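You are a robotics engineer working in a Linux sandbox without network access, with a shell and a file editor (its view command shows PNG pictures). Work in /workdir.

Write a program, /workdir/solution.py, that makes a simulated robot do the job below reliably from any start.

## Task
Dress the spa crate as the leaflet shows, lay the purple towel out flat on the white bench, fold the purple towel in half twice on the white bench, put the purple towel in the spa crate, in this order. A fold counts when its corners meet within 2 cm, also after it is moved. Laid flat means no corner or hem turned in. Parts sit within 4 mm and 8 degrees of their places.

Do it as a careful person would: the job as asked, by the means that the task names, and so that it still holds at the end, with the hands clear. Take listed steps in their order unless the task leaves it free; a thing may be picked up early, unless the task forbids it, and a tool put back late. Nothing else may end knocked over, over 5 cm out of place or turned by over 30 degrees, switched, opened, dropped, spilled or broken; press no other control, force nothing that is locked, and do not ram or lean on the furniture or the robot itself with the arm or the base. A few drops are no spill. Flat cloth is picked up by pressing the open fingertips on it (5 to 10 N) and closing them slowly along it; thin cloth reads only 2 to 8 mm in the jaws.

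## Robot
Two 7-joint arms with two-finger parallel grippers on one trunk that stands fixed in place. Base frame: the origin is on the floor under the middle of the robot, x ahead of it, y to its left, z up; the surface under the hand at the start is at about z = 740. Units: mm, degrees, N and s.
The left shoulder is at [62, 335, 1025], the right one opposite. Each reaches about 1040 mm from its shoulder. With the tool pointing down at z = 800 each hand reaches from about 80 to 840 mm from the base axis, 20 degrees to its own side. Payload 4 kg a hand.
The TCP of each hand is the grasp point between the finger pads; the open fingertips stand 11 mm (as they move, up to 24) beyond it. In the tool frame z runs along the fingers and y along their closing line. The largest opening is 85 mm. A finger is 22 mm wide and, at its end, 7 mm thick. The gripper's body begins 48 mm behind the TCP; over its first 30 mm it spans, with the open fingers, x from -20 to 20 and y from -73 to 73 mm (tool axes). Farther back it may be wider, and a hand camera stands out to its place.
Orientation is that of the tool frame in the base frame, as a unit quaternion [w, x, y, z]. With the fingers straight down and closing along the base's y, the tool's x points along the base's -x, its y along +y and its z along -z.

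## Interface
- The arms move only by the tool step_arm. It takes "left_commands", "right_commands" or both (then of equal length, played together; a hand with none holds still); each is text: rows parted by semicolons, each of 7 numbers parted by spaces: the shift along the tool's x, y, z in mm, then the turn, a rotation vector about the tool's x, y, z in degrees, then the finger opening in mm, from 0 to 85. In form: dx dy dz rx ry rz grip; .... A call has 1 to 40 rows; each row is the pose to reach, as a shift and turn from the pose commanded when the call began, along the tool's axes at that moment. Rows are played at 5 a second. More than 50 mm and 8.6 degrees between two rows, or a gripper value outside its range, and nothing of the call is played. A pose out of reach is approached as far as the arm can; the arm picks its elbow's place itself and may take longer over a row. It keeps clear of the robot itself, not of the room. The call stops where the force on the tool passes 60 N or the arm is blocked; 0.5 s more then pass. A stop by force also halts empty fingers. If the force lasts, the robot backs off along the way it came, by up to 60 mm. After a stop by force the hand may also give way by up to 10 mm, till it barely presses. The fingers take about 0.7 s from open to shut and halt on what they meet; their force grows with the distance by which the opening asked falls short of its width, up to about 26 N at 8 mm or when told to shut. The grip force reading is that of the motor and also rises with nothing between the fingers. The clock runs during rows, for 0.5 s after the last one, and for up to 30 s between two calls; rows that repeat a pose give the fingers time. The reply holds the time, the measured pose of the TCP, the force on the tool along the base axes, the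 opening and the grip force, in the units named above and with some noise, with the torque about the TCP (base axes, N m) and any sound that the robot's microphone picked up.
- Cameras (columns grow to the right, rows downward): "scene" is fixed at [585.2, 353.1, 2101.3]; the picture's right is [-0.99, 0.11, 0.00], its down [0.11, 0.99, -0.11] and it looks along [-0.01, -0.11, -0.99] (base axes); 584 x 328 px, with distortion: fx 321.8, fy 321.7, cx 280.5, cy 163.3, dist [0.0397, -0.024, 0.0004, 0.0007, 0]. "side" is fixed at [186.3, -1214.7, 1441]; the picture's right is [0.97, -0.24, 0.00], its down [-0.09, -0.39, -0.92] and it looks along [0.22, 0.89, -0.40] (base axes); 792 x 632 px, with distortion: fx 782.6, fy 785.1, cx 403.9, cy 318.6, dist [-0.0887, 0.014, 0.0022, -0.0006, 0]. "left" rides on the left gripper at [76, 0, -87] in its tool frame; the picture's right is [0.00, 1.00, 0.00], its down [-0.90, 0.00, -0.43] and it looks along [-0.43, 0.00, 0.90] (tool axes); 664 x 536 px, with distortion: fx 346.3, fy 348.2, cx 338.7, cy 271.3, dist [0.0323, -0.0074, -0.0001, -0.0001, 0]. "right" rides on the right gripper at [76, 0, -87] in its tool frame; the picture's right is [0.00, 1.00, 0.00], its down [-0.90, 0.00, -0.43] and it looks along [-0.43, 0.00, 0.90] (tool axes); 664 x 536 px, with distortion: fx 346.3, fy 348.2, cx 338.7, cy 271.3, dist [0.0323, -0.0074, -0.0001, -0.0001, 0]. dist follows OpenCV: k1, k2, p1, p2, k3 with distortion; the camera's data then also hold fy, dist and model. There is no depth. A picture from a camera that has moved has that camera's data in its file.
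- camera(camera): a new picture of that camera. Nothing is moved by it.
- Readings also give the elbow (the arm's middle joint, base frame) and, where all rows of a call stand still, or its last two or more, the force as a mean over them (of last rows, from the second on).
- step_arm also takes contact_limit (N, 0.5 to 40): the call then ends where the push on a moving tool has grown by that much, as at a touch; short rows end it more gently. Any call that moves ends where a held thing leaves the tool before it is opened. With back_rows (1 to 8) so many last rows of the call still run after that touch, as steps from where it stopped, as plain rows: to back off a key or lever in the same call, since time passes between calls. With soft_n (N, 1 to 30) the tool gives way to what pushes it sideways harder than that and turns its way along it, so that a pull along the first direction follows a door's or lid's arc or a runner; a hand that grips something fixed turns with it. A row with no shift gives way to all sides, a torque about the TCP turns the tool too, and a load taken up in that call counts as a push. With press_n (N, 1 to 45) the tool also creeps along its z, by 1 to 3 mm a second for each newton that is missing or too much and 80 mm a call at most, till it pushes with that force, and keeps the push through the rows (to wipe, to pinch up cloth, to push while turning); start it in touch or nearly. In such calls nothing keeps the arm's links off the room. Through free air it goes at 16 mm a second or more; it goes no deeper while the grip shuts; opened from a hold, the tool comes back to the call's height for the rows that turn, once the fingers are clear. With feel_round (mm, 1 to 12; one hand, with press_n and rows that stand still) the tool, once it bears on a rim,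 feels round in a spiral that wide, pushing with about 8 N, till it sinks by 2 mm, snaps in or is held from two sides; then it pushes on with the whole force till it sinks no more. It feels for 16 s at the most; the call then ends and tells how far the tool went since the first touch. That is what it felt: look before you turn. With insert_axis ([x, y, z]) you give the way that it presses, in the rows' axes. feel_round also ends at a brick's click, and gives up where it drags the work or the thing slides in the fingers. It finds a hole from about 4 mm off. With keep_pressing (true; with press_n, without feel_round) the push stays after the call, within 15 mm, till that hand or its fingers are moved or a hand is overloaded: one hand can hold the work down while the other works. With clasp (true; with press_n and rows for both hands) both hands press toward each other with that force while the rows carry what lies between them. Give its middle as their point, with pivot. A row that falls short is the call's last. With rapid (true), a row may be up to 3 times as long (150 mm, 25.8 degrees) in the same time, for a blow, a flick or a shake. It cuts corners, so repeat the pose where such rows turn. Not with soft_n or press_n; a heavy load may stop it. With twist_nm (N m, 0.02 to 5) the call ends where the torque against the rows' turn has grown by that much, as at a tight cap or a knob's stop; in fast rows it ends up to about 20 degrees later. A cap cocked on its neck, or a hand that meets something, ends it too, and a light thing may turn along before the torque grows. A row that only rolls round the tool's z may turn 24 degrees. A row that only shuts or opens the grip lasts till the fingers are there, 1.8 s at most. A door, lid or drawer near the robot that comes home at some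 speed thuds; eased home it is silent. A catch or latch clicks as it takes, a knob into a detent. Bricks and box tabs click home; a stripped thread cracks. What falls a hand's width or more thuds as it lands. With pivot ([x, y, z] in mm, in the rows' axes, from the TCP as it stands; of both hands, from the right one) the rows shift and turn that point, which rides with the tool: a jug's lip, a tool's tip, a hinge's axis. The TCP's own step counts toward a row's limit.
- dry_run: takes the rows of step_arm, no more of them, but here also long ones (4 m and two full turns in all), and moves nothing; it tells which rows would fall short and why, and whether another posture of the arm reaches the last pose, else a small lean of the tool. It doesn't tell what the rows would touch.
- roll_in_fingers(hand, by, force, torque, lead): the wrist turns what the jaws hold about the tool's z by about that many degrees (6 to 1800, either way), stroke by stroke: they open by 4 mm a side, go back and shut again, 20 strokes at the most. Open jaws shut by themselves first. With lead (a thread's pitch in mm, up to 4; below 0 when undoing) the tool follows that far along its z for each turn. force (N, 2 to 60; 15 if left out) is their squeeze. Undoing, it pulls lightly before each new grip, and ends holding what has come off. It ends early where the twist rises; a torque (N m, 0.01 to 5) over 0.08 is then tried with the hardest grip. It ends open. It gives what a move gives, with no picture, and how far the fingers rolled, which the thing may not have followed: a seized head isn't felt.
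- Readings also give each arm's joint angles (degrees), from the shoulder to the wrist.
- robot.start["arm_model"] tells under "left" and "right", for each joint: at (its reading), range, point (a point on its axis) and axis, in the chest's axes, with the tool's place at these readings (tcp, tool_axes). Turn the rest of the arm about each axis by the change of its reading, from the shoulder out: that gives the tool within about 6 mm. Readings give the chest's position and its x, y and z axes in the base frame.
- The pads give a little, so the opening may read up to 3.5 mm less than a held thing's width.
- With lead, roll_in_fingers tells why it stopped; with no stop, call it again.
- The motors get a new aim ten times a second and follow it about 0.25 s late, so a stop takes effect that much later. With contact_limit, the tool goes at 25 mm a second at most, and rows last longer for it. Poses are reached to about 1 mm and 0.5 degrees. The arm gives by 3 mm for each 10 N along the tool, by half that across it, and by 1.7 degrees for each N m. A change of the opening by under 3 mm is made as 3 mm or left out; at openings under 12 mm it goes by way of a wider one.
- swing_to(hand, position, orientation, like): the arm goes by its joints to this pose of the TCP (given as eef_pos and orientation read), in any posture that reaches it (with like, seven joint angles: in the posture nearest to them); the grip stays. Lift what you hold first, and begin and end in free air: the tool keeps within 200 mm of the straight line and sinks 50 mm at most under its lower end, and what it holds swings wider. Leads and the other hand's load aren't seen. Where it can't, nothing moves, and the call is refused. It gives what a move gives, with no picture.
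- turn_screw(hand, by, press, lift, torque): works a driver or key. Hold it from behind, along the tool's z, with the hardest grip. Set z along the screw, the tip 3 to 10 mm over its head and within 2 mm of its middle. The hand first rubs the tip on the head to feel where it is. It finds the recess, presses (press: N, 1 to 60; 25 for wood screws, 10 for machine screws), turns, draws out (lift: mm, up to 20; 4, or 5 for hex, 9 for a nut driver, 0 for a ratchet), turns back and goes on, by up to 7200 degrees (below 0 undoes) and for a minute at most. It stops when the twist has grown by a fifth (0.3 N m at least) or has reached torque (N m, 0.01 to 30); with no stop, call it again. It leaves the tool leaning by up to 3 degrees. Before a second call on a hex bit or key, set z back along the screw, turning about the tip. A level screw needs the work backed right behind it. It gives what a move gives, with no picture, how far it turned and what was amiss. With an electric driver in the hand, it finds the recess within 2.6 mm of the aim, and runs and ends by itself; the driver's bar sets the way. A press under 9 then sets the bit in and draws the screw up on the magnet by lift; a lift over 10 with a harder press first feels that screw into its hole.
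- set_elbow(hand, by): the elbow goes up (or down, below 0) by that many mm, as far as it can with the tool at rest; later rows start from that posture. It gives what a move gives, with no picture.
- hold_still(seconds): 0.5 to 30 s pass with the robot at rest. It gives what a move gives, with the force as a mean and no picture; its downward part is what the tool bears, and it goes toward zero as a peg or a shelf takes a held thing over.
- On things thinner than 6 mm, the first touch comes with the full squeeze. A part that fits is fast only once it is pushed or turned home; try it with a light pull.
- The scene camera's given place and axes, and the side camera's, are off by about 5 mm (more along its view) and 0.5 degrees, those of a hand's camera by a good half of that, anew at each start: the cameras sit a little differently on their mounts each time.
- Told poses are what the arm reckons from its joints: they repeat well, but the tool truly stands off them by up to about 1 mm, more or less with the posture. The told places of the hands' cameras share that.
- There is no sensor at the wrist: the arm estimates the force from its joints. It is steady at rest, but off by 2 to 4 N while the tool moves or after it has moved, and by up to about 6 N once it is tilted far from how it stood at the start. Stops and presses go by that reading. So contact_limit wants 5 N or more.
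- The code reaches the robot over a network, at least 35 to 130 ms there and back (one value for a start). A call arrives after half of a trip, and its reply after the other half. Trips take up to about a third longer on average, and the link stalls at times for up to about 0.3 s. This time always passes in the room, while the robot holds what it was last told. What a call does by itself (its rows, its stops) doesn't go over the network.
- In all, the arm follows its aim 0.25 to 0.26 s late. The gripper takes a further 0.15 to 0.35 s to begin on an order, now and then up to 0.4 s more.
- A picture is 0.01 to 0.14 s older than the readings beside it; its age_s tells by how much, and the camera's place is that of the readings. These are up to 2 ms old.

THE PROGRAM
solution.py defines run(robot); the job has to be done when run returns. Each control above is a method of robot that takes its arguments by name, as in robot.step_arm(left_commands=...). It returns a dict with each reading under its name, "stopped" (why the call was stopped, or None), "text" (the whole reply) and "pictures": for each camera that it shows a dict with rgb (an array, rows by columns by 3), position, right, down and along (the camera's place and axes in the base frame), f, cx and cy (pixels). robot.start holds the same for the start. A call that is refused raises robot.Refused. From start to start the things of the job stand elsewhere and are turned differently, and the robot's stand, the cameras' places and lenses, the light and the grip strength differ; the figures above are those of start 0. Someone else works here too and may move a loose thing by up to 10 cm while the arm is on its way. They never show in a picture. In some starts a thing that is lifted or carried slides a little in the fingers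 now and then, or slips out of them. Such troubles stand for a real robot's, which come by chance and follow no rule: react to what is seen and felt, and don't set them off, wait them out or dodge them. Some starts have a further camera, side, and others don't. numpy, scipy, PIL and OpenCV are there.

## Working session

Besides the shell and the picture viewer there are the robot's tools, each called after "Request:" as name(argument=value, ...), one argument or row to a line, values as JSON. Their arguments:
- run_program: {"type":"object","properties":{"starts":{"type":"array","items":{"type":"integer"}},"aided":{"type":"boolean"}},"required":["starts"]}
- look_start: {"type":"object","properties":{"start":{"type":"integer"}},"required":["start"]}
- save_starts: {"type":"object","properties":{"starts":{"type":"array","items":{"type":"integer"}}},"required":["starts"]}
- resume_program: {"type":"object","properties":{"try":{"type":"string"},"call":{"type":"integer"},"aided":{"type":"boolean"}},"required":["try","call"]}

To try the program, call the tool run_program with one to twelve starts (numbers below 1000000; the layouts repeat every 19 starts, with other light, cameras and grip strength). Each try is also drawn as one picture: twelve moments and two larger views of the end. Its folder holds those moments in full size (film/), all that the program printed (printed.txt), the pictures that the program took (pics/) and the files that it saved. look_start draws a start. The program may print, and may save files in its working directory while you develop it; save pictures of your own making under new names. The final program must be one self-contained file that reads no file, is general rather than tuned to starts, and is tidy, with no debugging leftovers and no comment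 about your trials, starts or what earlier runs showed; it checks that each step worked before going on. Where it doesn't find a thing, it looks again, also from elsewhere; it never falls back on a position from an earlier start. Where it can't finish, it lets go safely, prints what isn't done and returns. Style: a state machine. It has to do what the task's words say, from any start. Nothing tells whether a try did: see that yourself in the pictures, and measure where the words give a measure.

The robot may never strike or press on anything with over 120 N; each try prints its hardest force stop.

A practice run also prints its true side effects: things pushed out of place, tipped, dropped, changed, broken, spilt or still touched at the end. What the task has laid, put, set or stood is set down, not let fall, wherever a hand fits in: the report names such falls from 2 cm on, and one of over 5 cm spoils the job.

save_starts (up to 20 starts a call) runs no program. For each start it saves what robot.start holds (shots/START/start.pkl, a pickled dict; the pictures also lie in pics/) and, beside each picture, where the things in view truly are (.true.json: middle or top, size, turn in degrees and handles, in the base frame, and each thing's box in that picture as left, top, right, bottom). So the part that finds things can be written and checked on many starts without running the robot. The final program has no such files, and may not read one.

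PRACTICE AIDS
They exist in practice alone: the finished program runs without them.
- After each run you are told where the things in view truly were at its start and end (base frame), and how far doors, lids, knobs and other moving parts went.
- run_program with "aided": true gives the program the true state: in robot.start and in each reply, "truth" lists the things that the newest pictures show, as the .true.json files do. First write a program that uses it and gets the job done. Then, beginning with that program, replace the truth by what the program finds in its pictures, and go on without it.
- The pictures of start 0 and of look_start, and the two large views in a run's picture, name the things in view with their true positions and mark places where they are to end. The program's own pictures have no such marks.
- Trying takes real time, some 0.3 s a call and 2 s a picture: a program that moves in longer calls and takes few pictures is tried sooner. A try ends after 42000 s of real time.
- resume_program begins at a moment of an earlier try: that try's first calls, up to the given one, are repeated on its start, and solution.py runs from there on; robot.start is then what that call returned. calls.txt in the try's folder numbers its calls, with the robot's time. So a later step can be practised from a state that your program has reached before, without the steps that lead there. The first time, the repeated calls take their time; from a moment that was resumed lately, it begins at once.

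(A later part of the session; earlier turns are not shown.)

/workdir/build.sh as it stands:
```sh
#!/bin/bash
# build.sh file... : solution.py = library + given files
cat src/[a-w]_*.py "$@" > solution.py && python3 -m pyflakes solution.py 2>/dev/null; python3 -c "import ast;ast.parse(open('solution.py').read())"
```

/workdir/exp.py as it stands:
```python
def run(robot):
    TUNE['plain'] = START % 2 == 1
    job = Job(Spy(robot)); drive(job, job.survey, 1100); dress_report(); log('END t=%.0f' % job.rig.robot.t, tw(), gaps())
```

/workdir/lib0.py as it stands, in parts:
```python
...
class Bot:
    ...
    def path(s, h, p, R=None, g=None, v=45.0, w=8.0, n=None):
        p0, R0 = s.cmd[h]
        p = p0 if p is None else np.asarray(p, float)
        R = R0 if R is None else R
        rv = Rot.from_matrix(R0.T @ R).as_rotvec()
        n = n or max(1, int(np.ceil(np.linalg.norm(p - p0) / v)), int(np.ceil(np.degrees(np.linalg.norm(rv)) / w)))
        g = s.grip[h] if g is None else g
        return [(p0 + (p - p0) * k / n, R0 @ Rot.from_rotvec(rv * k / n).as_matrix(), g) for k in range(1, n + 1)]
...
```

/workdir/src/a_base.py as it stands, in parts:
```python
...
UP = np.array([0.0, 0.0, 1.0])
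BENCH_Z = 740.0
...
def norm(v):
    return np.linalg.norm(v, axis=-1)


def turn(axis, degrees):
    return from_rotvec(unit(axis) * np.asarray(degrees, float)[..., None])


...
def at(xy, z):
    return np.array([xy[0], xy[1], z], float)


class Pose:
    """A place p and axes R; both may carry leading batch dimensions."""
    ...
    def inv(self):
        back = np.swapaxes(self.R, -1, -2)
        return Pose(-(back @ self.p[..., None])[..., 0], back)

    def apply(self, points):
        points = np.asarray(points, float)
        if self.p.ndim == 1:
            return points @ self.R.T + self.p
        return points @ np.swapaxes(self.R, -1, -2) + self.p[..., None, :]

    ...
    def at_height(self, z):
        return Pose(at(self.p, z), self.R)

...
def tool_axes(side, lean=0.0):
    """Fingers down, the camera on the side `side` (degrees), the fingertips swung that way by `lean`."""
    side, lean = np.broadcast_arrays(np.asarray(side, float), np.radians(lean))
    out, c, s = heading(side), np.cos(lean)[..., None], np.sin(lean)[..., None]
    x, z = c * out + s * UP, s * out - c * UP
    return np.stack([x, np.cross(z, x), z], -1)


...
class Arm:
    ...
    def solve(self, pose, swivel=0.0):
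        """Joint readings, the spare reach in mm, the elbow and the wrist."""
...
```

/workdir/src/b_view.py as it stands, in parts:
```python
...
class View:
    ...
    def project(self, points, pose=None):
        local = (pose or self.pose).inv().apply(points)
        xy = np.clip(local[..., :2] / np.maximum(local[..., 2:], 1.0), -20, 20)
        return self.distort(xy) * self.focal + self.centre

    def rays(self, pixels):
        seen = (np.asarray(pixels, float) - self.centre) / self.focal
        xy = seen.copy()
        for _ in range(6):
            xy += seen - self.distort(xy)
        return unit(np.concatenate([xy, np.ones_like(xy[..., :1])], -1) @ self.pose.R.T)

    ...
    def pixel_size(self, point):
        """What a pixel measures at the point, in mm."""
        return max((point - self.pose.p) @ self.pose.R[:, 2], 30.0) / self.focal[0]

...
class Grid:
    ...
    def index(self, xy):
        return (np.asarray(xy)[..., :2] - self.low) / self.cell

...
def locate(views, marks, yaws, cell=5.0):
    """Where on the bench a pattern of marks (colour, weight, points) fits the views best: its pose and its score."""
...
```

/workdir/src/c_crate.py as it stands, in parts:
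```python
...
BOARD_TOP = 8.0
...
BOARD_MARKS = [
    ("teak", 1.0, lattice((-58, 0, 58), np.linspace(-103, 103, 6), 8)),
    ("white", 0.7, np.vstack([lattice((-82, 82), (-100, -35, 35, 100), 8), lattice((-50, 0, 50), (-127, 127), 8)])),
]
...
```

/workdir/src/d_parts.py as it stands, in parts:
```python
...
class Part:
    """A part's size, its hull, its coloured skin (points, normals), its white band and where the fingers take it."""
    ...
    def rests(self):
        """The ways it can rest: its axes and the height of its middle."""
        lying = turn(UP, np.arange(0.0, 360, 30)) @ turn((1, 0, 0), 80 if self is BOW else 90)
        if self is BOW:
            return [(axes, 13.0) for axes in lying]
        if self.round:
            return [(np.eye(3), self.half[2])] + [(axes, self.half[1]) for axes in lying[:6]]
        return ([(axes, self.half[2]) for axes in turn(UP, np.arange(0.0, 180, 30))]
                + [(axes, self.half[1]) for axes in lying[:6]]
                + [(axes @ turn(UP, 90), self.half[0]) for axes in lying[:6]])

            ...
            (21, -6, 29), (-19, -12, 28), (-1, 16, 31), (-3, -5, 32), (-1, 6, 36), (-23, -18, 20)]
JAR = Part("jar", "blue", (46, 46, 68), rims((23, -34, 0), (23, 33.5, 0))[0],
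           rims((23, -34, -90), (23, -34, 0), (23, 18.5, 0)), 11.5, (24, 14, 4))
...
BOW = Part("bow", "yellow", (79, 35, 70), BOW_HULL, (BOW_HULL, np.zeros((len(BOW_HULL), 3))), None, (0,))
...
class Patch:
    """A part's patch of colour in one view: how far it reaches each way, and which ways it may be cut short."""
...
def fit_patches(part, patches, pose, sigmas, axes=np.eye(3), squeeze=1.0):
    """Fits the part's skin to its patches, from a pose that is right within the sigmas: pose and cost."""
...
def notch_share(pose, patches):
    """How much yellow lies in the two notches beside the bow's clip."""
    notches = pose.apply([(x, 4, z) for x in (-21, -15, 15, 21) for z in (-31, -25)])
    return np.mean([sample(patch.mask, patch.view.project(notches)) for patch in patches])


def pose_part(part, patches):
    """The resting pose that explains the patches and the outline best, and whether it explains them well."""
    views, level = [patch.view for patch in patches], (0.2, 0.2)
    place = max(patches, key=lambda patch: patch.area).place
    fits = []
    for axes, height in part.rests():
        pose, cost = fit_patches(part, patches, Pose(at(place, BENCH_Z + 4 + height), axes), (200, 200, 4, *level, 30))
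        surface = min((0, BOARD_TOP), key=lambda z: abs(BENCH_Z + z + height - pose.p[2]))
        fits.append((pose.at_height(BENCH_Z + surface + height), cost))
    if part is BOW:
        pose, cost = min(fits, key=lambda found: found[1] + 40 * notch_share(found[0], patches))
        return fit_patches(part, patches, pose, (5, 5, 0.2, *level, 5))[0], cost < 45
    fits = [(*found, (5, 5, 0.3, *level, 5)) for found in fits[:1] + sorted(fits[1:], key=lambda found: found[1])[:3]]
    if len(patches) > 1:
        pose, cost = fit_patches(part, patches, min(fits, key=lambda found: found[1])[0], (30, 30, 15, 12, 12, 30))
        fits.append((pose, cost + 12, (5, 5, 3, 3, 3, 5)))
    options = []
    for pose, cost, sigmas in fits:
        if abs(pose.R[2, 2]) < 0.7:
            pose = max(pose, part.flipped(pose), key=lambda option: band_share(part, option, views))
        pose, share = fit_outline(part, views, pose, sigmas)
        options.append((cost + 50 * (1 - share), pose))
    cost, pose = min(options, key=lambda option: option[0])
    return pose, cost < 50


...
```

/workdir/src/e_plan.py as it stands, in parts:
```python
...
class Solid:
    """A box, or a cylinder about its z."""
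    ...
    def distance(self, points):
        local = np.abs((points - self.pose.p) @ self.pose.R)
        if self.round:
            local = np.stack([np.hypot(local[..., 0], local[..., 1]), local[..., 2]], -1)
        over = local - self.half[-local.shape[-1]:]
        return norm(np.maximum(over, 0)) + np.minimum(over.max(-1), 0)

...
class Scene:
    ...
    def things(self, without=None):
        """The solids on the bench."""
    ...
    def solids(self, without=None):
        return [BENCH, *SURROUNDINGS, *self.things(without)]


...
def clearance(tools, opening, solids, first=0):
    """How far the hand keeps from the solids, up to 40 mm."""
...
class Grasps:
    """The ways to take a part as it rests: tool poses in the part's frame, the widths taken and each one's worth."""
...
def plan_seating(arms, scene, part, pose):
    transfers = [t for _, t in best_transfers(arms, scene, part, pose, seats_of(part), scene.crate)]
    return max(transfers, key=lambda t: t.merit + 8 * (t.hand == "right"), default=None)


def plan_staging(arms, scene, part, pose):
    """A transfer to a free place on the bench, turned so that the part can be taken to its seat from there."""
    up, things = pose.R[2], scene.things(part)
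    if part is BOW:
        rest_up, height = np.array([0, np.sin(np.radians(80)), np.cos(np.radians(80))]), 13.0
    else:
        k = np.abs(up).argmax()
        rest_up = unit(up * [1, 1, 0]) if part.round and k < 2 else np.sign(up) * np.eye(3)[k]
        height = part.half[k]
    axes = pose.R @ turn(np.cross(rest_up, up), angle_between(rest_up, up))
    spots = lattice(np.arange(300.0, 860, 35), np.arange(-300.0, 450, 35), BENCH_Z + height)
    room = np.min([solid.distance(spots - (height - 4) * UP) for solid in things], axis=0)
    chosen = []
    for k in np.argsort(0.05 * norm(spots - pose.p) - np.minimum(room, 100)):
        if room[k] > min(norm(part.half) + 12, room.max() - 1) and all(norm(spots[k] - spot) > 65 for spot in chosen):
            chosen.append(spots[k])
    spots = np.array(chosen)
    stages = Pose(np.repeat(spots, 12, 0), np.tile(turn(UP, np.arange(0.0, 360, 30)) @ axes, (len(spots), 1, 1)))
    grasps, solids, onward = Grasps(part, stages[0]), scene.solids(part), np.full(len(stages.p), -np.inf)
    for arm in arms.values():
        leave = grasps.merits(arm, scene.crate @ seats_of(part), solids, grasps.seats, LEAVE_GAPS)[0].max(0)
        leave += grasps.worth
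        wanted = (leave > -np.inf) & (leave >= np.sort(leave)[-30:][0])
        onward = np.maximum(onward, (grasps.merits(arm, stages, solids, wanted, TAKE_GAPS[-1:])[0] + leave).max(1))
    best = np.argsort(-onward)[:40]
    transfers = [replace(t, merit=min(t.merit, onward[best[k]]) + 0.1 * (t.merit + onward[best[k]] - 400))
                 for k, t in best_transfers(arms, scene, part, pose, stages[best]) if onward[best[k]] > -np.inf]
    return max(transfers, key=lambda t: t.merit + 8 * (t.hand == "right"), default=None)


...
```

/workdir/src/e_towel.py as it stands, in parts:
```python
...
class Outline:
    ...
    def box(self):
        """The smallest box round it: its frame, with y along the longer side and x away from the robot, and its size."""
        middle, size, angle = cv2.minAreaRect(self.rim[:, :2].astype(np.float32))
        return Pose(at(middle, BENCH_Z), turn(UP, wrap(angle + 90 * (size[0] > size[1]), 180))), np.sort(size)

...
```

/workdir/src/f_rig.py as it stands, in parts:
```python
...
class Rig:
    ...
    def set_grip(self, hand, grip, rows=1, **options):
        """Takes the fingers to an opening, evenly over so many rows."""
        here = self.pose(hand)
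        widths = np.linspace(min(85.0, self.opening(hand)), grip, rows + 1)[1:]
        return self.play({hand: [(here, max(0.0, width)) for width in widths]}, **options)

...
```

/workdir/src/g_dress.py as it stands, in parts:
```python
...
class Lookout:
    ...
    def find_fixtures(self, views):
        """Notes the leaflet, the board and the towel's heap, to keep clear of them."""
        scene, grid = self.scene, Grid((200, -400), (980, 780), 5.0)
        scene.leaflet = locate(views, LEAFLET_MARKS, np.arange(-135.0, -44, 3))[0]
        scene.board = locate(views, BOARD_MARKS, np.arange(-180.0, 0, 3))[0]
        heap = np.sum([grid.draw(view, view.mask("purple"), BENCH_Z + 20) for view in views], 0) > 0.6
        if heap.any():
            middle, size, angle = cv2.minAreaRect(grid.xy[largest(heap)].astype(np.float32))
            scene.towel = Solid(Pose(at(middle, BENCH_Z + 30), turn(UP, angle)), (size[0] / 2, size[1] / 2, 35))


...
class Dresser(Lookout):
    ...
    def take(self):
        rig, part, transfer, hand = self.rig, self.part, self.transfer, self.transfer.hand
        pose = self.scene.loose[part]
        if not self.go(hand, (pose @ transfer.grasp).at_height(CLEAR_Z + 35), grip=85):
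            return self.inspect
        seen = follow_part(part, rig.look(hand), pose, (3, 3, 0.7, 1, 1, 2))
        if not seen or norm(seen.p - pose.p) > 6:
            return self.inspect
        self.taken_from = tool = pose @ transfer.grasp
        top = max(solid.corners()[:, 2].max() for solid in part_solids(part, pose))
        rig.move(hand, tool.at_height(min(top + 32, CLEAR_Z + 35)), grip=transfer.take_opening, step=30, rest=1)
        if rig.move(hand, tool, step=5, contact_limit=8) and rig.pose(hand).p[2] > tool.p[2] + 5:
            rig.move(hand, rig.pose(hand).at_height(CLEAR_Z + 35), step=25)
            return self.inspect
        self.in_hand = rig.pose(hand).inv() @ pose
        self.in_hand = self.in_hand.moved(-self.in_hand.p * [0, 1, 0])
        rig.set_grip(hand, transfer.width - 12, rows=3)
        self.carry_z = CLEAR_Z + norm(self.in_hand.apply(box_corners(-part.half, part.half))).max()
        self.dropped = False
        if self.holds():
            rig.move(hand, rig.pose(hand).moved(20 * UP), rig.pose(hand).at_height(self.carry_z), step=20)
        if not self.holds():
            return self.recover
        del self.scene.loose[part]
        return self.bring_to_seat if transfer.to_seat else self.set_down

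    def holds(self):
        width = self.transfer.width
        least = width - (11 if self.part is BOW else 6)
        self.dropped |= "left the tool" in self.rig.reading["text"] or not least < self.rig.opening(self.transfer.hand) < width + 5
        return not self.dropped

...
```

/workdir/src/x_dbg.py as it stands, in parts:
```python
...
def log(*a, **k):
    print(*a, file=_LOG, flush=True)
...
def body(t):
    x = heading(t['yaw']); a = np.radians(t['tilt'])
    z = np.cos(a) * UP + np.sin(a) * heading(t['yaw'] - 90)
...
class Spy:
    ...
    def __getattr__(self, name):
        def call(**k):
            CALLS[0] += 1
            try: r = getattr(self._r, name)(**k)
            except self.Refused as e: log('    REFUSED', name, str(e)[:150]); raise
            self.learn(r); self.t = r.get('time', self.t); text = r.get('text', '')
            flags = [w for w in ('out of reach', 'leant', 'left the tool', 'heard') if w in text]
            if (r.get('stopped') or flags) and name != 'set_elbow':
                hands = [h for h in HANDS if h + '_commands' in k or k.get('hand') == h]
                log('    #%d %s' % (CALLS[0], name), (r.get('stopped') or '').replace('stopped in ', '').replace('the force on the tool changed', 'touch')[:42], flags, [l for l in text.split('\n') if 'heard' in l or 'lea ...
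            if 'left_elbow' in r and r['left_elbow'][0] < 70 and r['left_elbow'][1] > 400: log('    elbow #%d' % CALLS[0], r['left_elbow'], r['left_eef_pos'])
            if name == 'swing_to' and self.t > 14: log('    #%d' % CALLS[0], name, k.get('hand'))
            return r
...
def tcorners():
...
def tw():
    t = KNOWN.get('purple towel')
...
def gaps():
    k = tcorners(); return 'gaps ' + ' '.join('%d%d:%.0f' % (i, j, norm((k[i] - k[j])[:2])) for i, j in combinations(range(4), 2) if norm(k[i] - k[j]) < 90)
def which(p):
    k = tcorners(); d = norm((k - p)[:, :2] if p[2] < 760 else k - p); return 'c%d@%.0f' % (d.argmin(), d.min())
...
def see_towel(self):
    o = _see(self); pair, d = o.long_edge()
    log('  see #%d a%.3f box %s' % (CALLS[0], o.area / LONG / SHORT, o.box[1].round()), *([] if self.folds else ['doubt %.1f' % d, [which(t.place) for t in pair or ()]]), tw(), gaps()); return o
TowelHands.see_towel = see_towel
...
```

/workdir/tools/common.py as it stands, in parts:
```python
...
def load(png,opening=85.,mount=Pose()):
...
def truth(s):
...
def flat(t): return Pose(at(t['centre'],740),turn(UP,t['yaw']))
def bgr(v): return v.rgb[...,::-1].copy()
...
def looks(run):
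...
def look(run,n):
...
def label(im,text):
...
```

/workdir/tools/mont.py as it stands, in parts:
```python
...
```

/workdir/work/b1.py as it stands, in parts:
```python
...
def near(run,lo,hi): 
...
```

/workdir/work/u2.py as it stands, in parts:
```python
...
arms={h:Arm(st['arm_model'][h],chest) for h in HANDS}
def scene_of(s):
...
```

```bash
cd /workdir; awk '/Lowers the part into its pocket/{f=1} /def sits|def check_part/{f=0} f' runs/011_start9/solution.py | cut -c1-150; sed -n 149,165p runs/011_start9/calls.txt | tr '\n' ';'; ls -d runs/012* runs/013* | tr '\n' ' '; ls old work | tr '\n' ' '
```

```text
        """Lowers the part into its pocket, or the bow's clip onto the wall, trying to either side if it is held up."""
        rig, hand, bow = self.rig, self.transfer.hand, self.part is BOW
        mouth = 13 if bow else INSERT_TOP - POCKET_FLOOR
        across = self.scene.crate.R[:, 1] if bow else unit(at(np.cross(rig.pose(hand).R[:, 1], UP), 0))
        rig.move(hand, self.seat_tool().at_height(self.carry_z), step=10)
        for offset in (0, 0, 2, -2, 4, -4):
            if rig.move(hand, self.seat_tool().moved((mouth + 14) * UP), step=5, contact_limit=9):
                break
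            self.see_in_hand(rig.look(hand))
            tool = self.seat_tool().moved(offset * across)
            rig.move(hand, tool.moved((mouth + 5) * UP), step=5, rest=1)
            rig.move(hand, tool.moved(-4 * UP), step=2.5, contact_limit=14 if bow else 7)
            if not self.holds():
                break
            if rig.pose(hand).p[2] < tool.p[2] + (3.5 if bow else 8):
                self.scene.seated[self.part] = self.transfer.goal
                self.let_go(self.transfer.leave_opening)
                return self.check_part
            rig.shift(hand, 10 * UP, step=5)
        return self.put_back if self.holds() else self.recover

149 281.4 s step_arm;150 283.8 s step_arm;151 287.2 s step_arm;152 288.4 s step_arm;153 290.5 s step_arm;154 294.1 s set_elbow;155 296.2 s step_arm;156 296.3 s camera;157 300.9 s step_arm;158 300.9 s camera;159 301.9 s step_arm;160 306.4 s step_arm;161 306.5 s camera;162 308.1 s step_arm;163 310.9 s step_arm;164 312.3 s step_arm;165 313.6 s step_arm;runs/012_start13 runs/013_start0 runs/013_start1 runs/013_start11 runs/013_start3 runs/013_start4 runs/013_start8 old: exp0.py src0  work: a.png b.png b1.py bowviews.pkl bowvox.pkl c1.py c2.py c3.py hull.npy hull.txt m1.py m2.py m3.py m4.py m5.py m6.py m7.py m_left_0.png m_left_1.png m_left_2.png m_left_3.png m_right_0.png m_right_1.png m_right_2.png m_right_3.png m_scene_0.png m_scene_1.png m_side_0.png m_side_1.png m_side_2.png m_side_3.png r0.png r1.png r2.png state.py t1.py t10.py t11.py t12.py t13.py t14.py t15.py t16.py t17.py t18.py t2.py t3.py t4.py t5.py t6.py t7.py t8.py t9.py u1.py u2.py u3.py v1.py v2.py v3.py v4.py 
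```

```bash
cd /workdir; cat > work/b2.py <<'E'
exec(open('/workdir/work/u2.py').read().split("if __name__")[0])
for s in range(19):
    T=truth(s); sc=scene_of(s); del sc.seated[BOW]
    if 'spa goods board' in T: sc.board=flat(T['spa goods board'])
    else:
        vs=[load(f) for c in ('scene','left','right','side') for f in glob.glob(f'shots/{s}/pics/000_{c}.png')]; sc.board=locate(vs, BOARD_MARKS, np.arange(-180.0, 0, 3))[0]
    c=T['purple towel']['centre']; sc.towel=Solid(Pose(at(c,770)),(130,100,35))
    pose=body(T['yellow clip bow']); sc.loose[BOW]=pose; t0=time.time()
    a=plan_seating(arms,sc,BOW,pose); b=plan_staging(arms,sc,BOW,pose)
    g=Grasps(BOW,pose); room=clearance(pose@g.tool,85,sc.solids(BOW))
    print(s,pose.p,'yaw %.0f'%pose.yaw,'in board',sc.board.inv().apply(pose.p).round(),'near %.0f'%min(x.distance(pose.p) for x in sc.things(BOW)),'room %.1f'%room.max(),'seat',a and (a.hand[0],round(a.merit)),'stage',b and (b.hand[0],round(b.merit),b.goal.p[:2]),'%.0fs'%(time.time()-t0))
L=json.load(open('runs/017_start5/looks.json')); print({k:v for k,v in L[-1]['truth']['yellow clip bow'].items() if k!='box'})
E
python3 work/b2.py | sed -E 's/\. / /g; s/ +/ /g; s/array//'
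```

```text
0 [ 713 -162 761.] yaw 162 in board [-23 77 21.] near 13 room 10.9 seat None stage None 0s
1 [ 450 -218 761.] yaw -7 in board [ 49 -113 21.] near 13 room 10.9 seat ('r', 177) stage ('r', 184, ([300., 260.])) 0s
2 [ 385 -219 757.] yaw 78 in board [ 33 -138 17.] near 24 room 10.8 seat ('r', 184) stage ('r', 189, ([ 755., -160.])) 0s
3 [ 446 -121 761.] yaw -153 in board [-58 -36 21.] near 13 room 10.9 seat None stage ('r', 156, ([ 300., -230.])) 0s
4 [ 766 -312 753.] yaw 151 in board [138 119 13.] near 69 room 10.9 seat None stage ('r', 175, ([ 440., -300.])) 0s
5 [ 410 -170 753.] yaw -28 in board [ -4 -164 13.] near 49 room 6.0 seat None stage ('l', 191, ([ 335., -230.])) 0s
6 [ 828 -115 753.] yaw 54 in board [-34 157 13.] near 43 room 7.7 seat None stage ('r', 154, ([ 475., -300.])) 0s
7 [ 399 -246 757.] yaw -130 in board [ 29 -146 17.] near 32 room 6.9 seat None stage ('l', 186, ([ 300., -230.])) 0s
8 [ 669 -173 761.] yaw 85 in board [-44 80 21.] near 13 room 10.9 seat None stage ('r', 179, ([300., 295.])) 0s
9 [ 658 -160 761.] yaw -77 in board [-4 70 21.] near 13 room 10.9 seat ('l', 196) stage ('r', 189, ([335., 260.])) 0s
10 [ 671 -267 758.] yaw 91 in board [87 88 18.] near 20 room 7.9 seat None stage ('r', 165, ([405., 260.])) 0s
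11 [ 588 -139 761.] yaw -178 in board [-40 8 21.] near 13 room 10.9 seat ('l', 192) stage ('r', 186, ([370., 295.])) 0s
12 [ 382 -235 758.] yaw 96 in board [ -2 -128 18.] near 17 room 8.2 seat ('r', 160) stage ('r', 159, ([ 720., -160.])) 0s
13 [ 789 -156 753.] yaw -46 in board [-28 163 13.] near 48 room 8.4 seat None stage ('r', 175, ([ 475., -300.])) 0s
14 [ 418 -224 753.] yaw 14 in board [ 44 -165 13.] near 50 room 4.4 seat ('r', 169) stage ('l', 180, ([ 300., -265.])) 0s
15 [ 497 -109 761.] yaw 1 in board [ -40 -108 21.] near 13 room 10.9 seat ('r', 167) stage ('r', 190, ([ 440., -300.])) 0s
16 [ 409 -201 760.] yaw -81 in board [ 28 -119 20.] near 13 room 10.1 seat None stage ('r', 178, ([ 475., -300.])) 0s
17 [377 -81 758.] yaw 6 in board [ -66 -132 18.] near 19 room 9.5 seat ('r', 149) stage ('r', 164, ([ 440., -300.])) 0s
18 [ 350 -134 758.] yaw -124 in board [ -3 -128 18.] near 16 room 7.8 seat None stage ('r', 158, ([ 440., -300.])) 0s
{'name': 'yellow clip bow', 'centre': [410.0, -274.0, 754.0], 'size': [79.0, 35.0, 70.0], 'yaw': 13.0, 'tilt': 82, 'foot_top_z': [730.0, 777.0]}
```

```bash
cd /workdir; python3 - <<'E'
s=open('src/g_dress.py').read()
s=s.replace("Solid(Pose(at(middle, BENCH_Z + 30), turn(UP, angle)), (size[0] / 2, size[1] / 2, 35))","Solid(Pose(at(middle, BENCH_Z), turn(UP, angle)), (size[0] / 2, size[1] / 2, 25))")
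s=s.replace('''        rig.set_grip(hand, transfer.width - 12, rows=3)
''','''        rig.set_grip(hand, 56 if part is BOW else transfer.width - 12, rows=4)
        if part is BOW:
            rig.set_grip(hand, 0)
''')
s=s.replace("least = width - (11 if self.part is BOW else 6)","least = 30 if self.part is BOW else width - 6")
open('src/g_dress.py','w').write(s)
E
cat > work/b3.py <<'E'
exec(open('/workdir/tools/common.py').read())
import re
def rests(tilt,h): return [(a,h) for a in turn(UP, np.arange(0.0, 360, 30)) @ turn((1, 0, 0), tilt)]
def best(patches,R):
    place=max(patches,key=lambda p:p.area).place; fits=[]
    for axes,height in R:
        pose,cost=fit_patches(BOW,patches,Pose(at(place,BENCH_Z+4+height),axes),(200,200,4,.2,.2,30))
        surface=min((0,BOARD_TOP),key=lambda z:abs(BENCH_Z+z+height-pose.p[2])); fits.append((pose.at_height(BENCH_Z+surface+height),cost))
    pose,cost=min(fits,key=lambda f:f[1]+40*notch_share(f[0],patches)); return pose,cost
out=[]
for d in sorted(glob.glob('runs/017_start*')):
    run=os.path.basename(d); last=None; k=0
    for l in open(d+'/log.txt'):
        m=re.match(r'\s+pose \[([\d, ]+)\] bow',l)
        if not m: continue
        ns=eval('['+m.group(1)+']'); vs=[look(run,n) for n in ns]; t=vs[-1].truth['yellow clip bow']
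        key=(t['tilt'],t['centre'][2])
        k=k+1 if key==last else 0; last=key
        if k>2 or len(ns)<2: continue
        P=[Patch.near(v,BOW,Pose(t['centre'])) for v in vs]
        if not all(P) or max(v.pixel_size(P[0].place) for v in vs)>1.1: continue
        a=best(P,rests(80,13.)); b=best(P,rests(-82,14.))
        out.append((run,ns,t,a[0],b[0])); print(run[9:],key,'up %.0f down %.0f'%(a[1],b[1]),end=' | ')
pickle.dump([(r,ns,t,(a.p,a.R),(b.p,b.R)) for r,ns,t,a,b in out],open('work/bowsets.pkl','wb'))
E
python3 work/b3.py
```

```text
0 (80, 761.0) up 14 down 29 | 0 (80, 761.0) up 15 down 29 | 0 (80, 761.0) up 14 down 30 | 1 (80, 761.0) up 11 down 28 | 1 (80, 761.0) up 9 down 39 | 1 (80, 753.0) up 7 down 29 | 10 (85, 760.0) up 31 down 35 | 10 (85, 760.0) up 30 down 34 | 10 (80, 761.0) up 11 down 26 | 11 (80, 761.0) up 22 down 43 | 11 (80, 761.0) up 14 down 32 | 2 (71, 757.0) up 28 down 33 | 2 (71, 757.0) up 17 down 21 | 2 (80, 753.0) up 10 down 30 | 3 (80, 761.0) up 12 down 41 | 3 (80, 761.0) up 12 down 42 | 4 (80, 753.0) up 12 down 33 | 4 (80, 753.0) up 12 down 32 | 5 (80, 753.0) up 8 down 32 | 5 (82, 754.0) up 25 down 11 | 6 (80, 753.0) up 8 down 25 | 6 (80, 753.0) up 8 down 24 | 7 (91, 757.0) up 17 down 36 | 7 (91, 757.0) up 19 down 30 | 7 (92, 757.0) up 18 down 35 | 7 (91, 757.0) up 17 down 50 | 7 (92, 757.0) up 17 down 35 | 7 (91, 757.0) up 16 down 35 | 8 (80, 761.0) up 11 down 28 | 8 (80, 761.0) up 15 down 32 | 8 (80, 753.0) up 9 down 32 | 8 (80, 753.0) up 13 down 29 | 9 (80, 761.0) up 16 down 38 | 9 (80, 761.0) up 13 down 38 | 
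```

```bash
cd /workdir; python3 - <<'E'
s=open('src/d_parts.py').read()
old=s[s.index("        lying = turn(UP, np.arange(0.0, 360, 30)) @ turn((1, 0, 0), 80"):s.index("        if self.round:\n            return [(np.eye(3)")]
s=s.replace(old,'''        yaws = turn(UP, np.arange(0.0, 360, 30))
        if self is BOW:
            return [(axes, height) for tilt, height in BOW_RESTS for axes in yaws @ turn((1, 0, 0), tilt)]
        lying = yaws @ turn((1, 0, 0), 90)
''')
s=s.replace("JAR = Part(","BOW_RESTS = (80, 13.0), (-82, 14.0)\nJAR = Part(")
s=s.replace("key=lambda found: found[1] + 40 * notch_share(found[0], patches))","key=lambda found: found[1] + 40 * notch_share(found[0], patches) - 2 * found[0].R[2, 1])")
open('src/d_parts.py','w').write(s)
s=open('src/e_plan.py').read()
s=s.replace("        rest_up, height = np.array([0, np.sin(np.radians(80)), np.cos(np.radians(80))]), 13.0\n","        tilt, height = BOW_RESTS[int(up[1] < 0)]\n        rest_up = turn((1, 0, 0), tilt)[2]\n")
open('src/e_plan.py','w').write(s)
E
sed -i 's/sc.towel=Solid(Pose(at(c,770)),(130,100,35))/sc.towel=Solid(Pose(at(c,740)),(130,100,25))/; s/for s in range(19)/for s in (0,3,6)/' work/b2.py; python3 work/b2.py | head -3 | sed -E 's/\. / /g; s/ +/ /g; s/array//'; SKIP='elbow' W=200 tools/lg 017 1 | awk '/^turn_to/{f=1} f'; grep -h elbow runs/017_start*/log.txt | sort -k3 | awk '{print $3,$4,$5,$6,$7,$8}' | tr -d '[],' | sort -n | head -5
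```

```text
0 [ 713 -162 761.] yaw 162 in board [-23 77 21.] near 13 room 10.9 seat None stage ('r', 183, ([615., -20.])) 0s
3 [ 446 -121 761.] yaw -153 in board [-58 -36 21.] near 13 room 10.9 seat None stage ('r', 156, ([ 300., -230.])) 0s
6 [ 828 -115 753.] yaw 54 in board [-34 157 13.] near 43 room 7.7 seat None stage ('r', 154, ([ 475., -300.])) 0s
turn_to_towel #197 t=432 
 see #202 a0.279 box [180 277] doubt inf [] T 485,409,5 581,363,6 748,367,8 516,456,43 open 0.28 top 56 gaps 03:56
hang #202 t=440 
 pinch #206 [l [706 377] c2@43 lean 0 m-2] [(14, 8.3)] [5.6]
catch #209 t=459 
 lowest #213 [544 433 925] err [-3 -4 6]
lay_out #216 t=488 
 lay at [305 451] -7
 release #219 [(l, ([330, 668, 758]), 4.0, ([-1, -0, 1])), (r, ([278, 236, 755]), 2.9, ([-2, 0, 0]))]
 see #226 a0.504 box [222 468] doubt 2.3 [c1@3, c2@9] T 253,215,3 452,309,4 303,655,3 506,515,6 open 0.51 top 48 gaps 
spread #226 t=516 
 lay at [333 528] -7
 pinch #232 [l [349 667] c2@48 lean 0 m-4, r [410 321] c1@44 lean 20 m-10] [(7, 2.9), (2, 3.3)] [6.4, 6.4]
 release #237 [(l, ([357, 702, 754]), 4.5, ([-2, 0, 2])), (r, ([312, 352, 757]), 5.6, ([-2, -1, 0]))]
 see #245 a0.952 box [287 418] doubt 0.6 [c0@2, c3@1] T 546,295,3 275,332,14 301,724,3 557,711,5 open 0.94 top 22 gaps 
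spread #245 t=567 
 lay at [333 528] -7
 pinch #251 [l [522 685] c3@43 lean 0 m-4, r [511 322] c0@45 lean 25 m-11] [(8, 3.9), (5, 3.1)] [4.0, 4.5]
 release #255 [(l, ([356, 716, 758]), 2.9, ([-3, -0, 2])), (r, ([312, 341, 755]), 4.5, ([-2, 2, -0]))]
 see #267 a1.016 box [284 424] doubt 0.4 [c1@2, c2@3] T 272,328,6 544,283,3 612,696,10 339,731,10 open 1.00 top 10 gaps 
fold_lengthwise #267 t=619 
 pinch #273 [l [370 708] c3@38 lean 5 m-12, r [311 344] c0@42 lean 10 m-4] [(8, 2.7), (4, 3.7)] [4.8, 5.6]
 release #274 [(l, ([576, 676, 755]), 4.8, ([-1, 1, 1])), (r, ([516, 310, 759]), 4.5, ([-1, 2, 1]))]
 see #281 a0.518 box [144 430] T 548,283,17 544,282,3 613,696,5 614,688,16 open 0.51 top 20 gaps 01:4 23:8
fold_across #281 t=656 
 pinch #285 [l [500 331] c1@66 lean 6 m-7] [(3, 1.1)] [9.9]
 release #288 [(l, ([541, 591, 771]), 8.3, ([-1, 0, 1]))]
 see #293 a0.261 box [145 213] T 603,621,15 599,614,23 604,626,3 607,618,9 open 0.26 top 42 gaps 01:8 02:5 03:5 12:13 13:9 23:9
stow #293 t=681 
 pinch #299 [l [526 590] c1@77 lean 16 m-1] [(5, 0.6)] [14.4]
 release #303 [(l, ([436, 109, 763]), 12.5, ([1, 1, 2]))]
 see #308 a0.270 box [145 219] T 389,179,20 402,177,27 382,173,8 390,178,14 open 0.26 top 42 gaps 01:13 02:9 03:1 12:20 13:12 23:9
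check_stowed #308 t=719 
check_job #310 t=722 
RESULT jar [ 0.2 -1.3 0 ] tilt 0 
RESULT bottle [-0.4 -1 0 ] tilt 0 
RESULT candle [ 0.5 -0.8 0 ] tilt 0 
RESULT soap [-1.1 -0.4 0 ] tilt 0 yaw -1
RESULT bow [ 0.1 -1.2 0 ] tilt 0 yaw 0
END t=740 T 389,179,20 402,177,27 382,173,8 390,178,14 open 0.26 top 42 gaps 01:13 02:9 03:1 12:20 13:12 23:9
-85.0 603.9 1309.0 323.8 718.0 888.3
-85.0 603.9 1309.0 323.9 718.1 888.3
-85.0 603.9 1309.0 324.0 718.0 888.1
-53.1 594.9 1331.2 324.2 705.8 884.4
-53.1 594.9 1331.2 324.2 705.8 884.4
```

```bash
cd /workdir; cat > work/l1.py <<'E'
exec(open('/workdir/tools/common.py').read())
names={}
for f in glob.glob('shots/*/pics/*.true.json'):
    for t in json.load(open(f))['things']:
        p=t.get('centre') or t.get('top')
        if p and p[0]<250 and p[1]>0: names[t['name']]=(p,t.get('size'))
print(names)
ims=[]
for s in range(38):
    for f in glob.glob(f'shots/{s}/pics/000_side.png'):
        v=load(f); im=bgr(v)
        pts=np.array([[-85,604,1309.],[111,444,1427],[62,335,1025]]); px=v.project(pts)
        if (px>0).all() and (px<v.size).all():
            for p in px: cv2.circle(im,tuple(p.round().astype(int).tolist()),6,(0,255,0),2)
            ims.append(cv2.resize(label(im,'%d %s'%(s,v.pose.p.round())),(528,420)))
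print(len(ims)); cv2.imwrite('work/a.png',np.hstack(ims[:2]))
E
python3 work/l1.py
```

```text
{}
5
```

View /workdir/work/a.png

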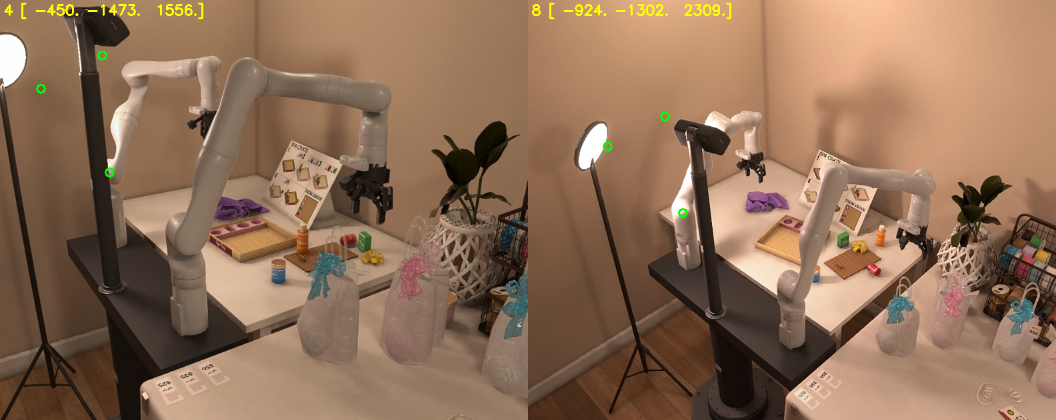

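```bash
cd /workdir; cat > work/l2.py <<'E'
exec(open('/workdir/tools/common.py').read())
def tri(obs):
    A=[];E=[]
    for s,p in obs:
        v=load(f'shots/{s}/pics/000_side.png'); l=v.rays(np.array([p],float)*v.size/[528,420])[0]; A.append(np.eye(3)-np.outer(l,l)); E.append(v.pose.p)
    x=np.linalg.solve(sum(A),sum(a@e for a,e in zip(A,E))); return x.round(),norm(A[0]@(x-E[0])).round()
print('head',tri([(4,(5,58)),(8,(64,145))]),'foot',tri([(4,(46,345)),(8,(113,343))]))
E
python3 work/l2.py; grep -h elbow runs/017_start1/log.txt | awk '{$1="";print}' | tr -d '[],' | awk '{printf "%s %d,%d,%d h%d,%d,%d | ",$1,$2,$3,$4,$5,$6,$7}'; echo; grep -h elbow runs/017_start{0,2,3,4,5,6,7,8,9,10,11}/log.txt | tr -d '[],' | sort -n -k3 | head -4
```

```text
head (array([-221.,  418., 1436.]), np.float64(5.0)) foot (array([-238.,  411.,  362.]), np.float64(8.0))
#237 -12,660,1274 h344,703,774 | #238 -53,595,1332 h324,705,884 | #239 -53,594,1331 h324,705,884 | #240 -53,594,1331 h324,705,884 | #241 -10,574,1361 h324,705,884 | #255 -26,661,1269 h343,715,778 | #256 -85,603,1309 h324,718,888 | #257 -85,603,1309 h323,718,888 | #258 -85,603,1309 h323,718,888 | #259 -12,563,1366 h323,718,888 | 
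```

```bash
cd /workdir; cat > work/l3.py <<'E'
exec(open('/workdir/work/u2.py').read().split("if __name__")[0])
L=arms['left']; print(L.low,L.high)
for side in (83,-97):
  t=Pose((324,705,884),tool_axes(side,0))
  for sw in (-60,-45,-30,0,30,45,60): q,_,e,_=L.solve(t,sw); print(side,sw,q.round(),e.round())
E
python3 work/l3.py | sed -E 's/\. / /g; s/ +/ /g'; sed -n 232,246p runs/017_start1/calls.txt | tr '\n' ';'
```

```text
[-175 -126 -175 2 -175 -117 -175.] [175 126 175 145 175 117 175.]
83 -60 [-13 56 80 98 -56 77 21.] [ 398 408 1263.]
83 -45 [-16 46 66 98 -46 67 13.] [ 353 416 1315.]
83 -30 [-24 38 49 98 -33 59 2.] [ 299 436 1355.]
83 0 [-55 30 0 98 -0 52 -28.] [ 182 503 1388.]
83 30 [-86 38 -49 98 33 59 -58.] [ 80 591 1355.]
83 45 [-93 46 -66 98 46 67 -69.] [ 43 635 1315.]
83 60 [-97 56 -80 98 56 77 -77.] [ 19 675 1263.]
-97 -60 [ -13 56 80 98 -56 77 -159.] [ 398 408 1263.]
-97 -45 [ -16 46 66 98 -46 67 -167.] [ 353 416 1315.]
-97 -30 [ -24 38 49 98 -33 59 -178.] [ 299 436 1355.]
-97 0 [-55 30 0 98 -0 52 152.] [ 182 503 1388.]
-97 30 [-86 38 -49 98 33 59 122.] [ 80 591 1355.]
-97 45 [-93 46 -66 98 46 67 111.] [ 43 635 1315.]
-97 60 [-97 56 -80 98 56 77 103.] [ 19 675 1263.]
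232 530.0 s step_arm;233 531.8 s step_arm;234 534.9 s step_arm;235 537.2 s step_arm;236 538.8 s hold_still;237 544.5 s step_arm;238 549.4 s step_arm;239 551.3 s set_elbow;240 557.6 s step_arm;241 559.2 s set_elbow;242 564.5 s step_arm;243 564.6 s camera;244 567.1 s step_arm;245 567.3 s camera;246 573.6 s step_arm;
```

```bash
cd /workdir; python3 - <<'E'
s=open('src/x_dbg.py').read()
s=s.replace("""if 'left_elbow' in r and r['left_elbow'][0] < 70 and r['left_elbow'][1] > 400:""","""if 'left_elbow' in r and norm(np.array(r['left_elbow']) - (-221, 418, 1436)) < 240:""")
s=s.replace("def which(p):","""def offsets(o):
    k = tcorners(); F = o.box[0]; q = F.inv().apply(k); q[:, 0] *= np.sign(q[:, 0].mean())
    if np.ptp(q[:, 1]) < 120: q[:, 1] *= np.sign(q[:, 1].mean()); groups = [q]
    else: groups = [q[q[:, 1] < 0], q[q[:, 1] > 0]]
    groups = [g[np.argsort(g[:, 2])] for g in groups if len(g)]
    worst = max(norm((a - b)[:2]) for g in groups for a in g for b in g)
    return 'OFF %.0f ' % worst + ' / '.join(' '.join('%+.0f,%+.0f,%.0f' % (*(c - g[0])[:2], c[2]) for c in g[1:]) for g in groups)
def which(p):""")
s=s.replace("""*([] if self.folds else ['doubt %.1f' % d, [which(t.place) for t in pair or ()]]), tw(), gaps()); return o""","""*(['folds', self.folds, offsets(o)] if self.folds else ['doubt %.1f' % d, [which(t.place) for t in pair or ()], tw()])); return o""")
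open('src/x_dbg.py','w').write(s)
E
./build.sh src/x_dbg.py exp.py
```

```text
(no output)
```

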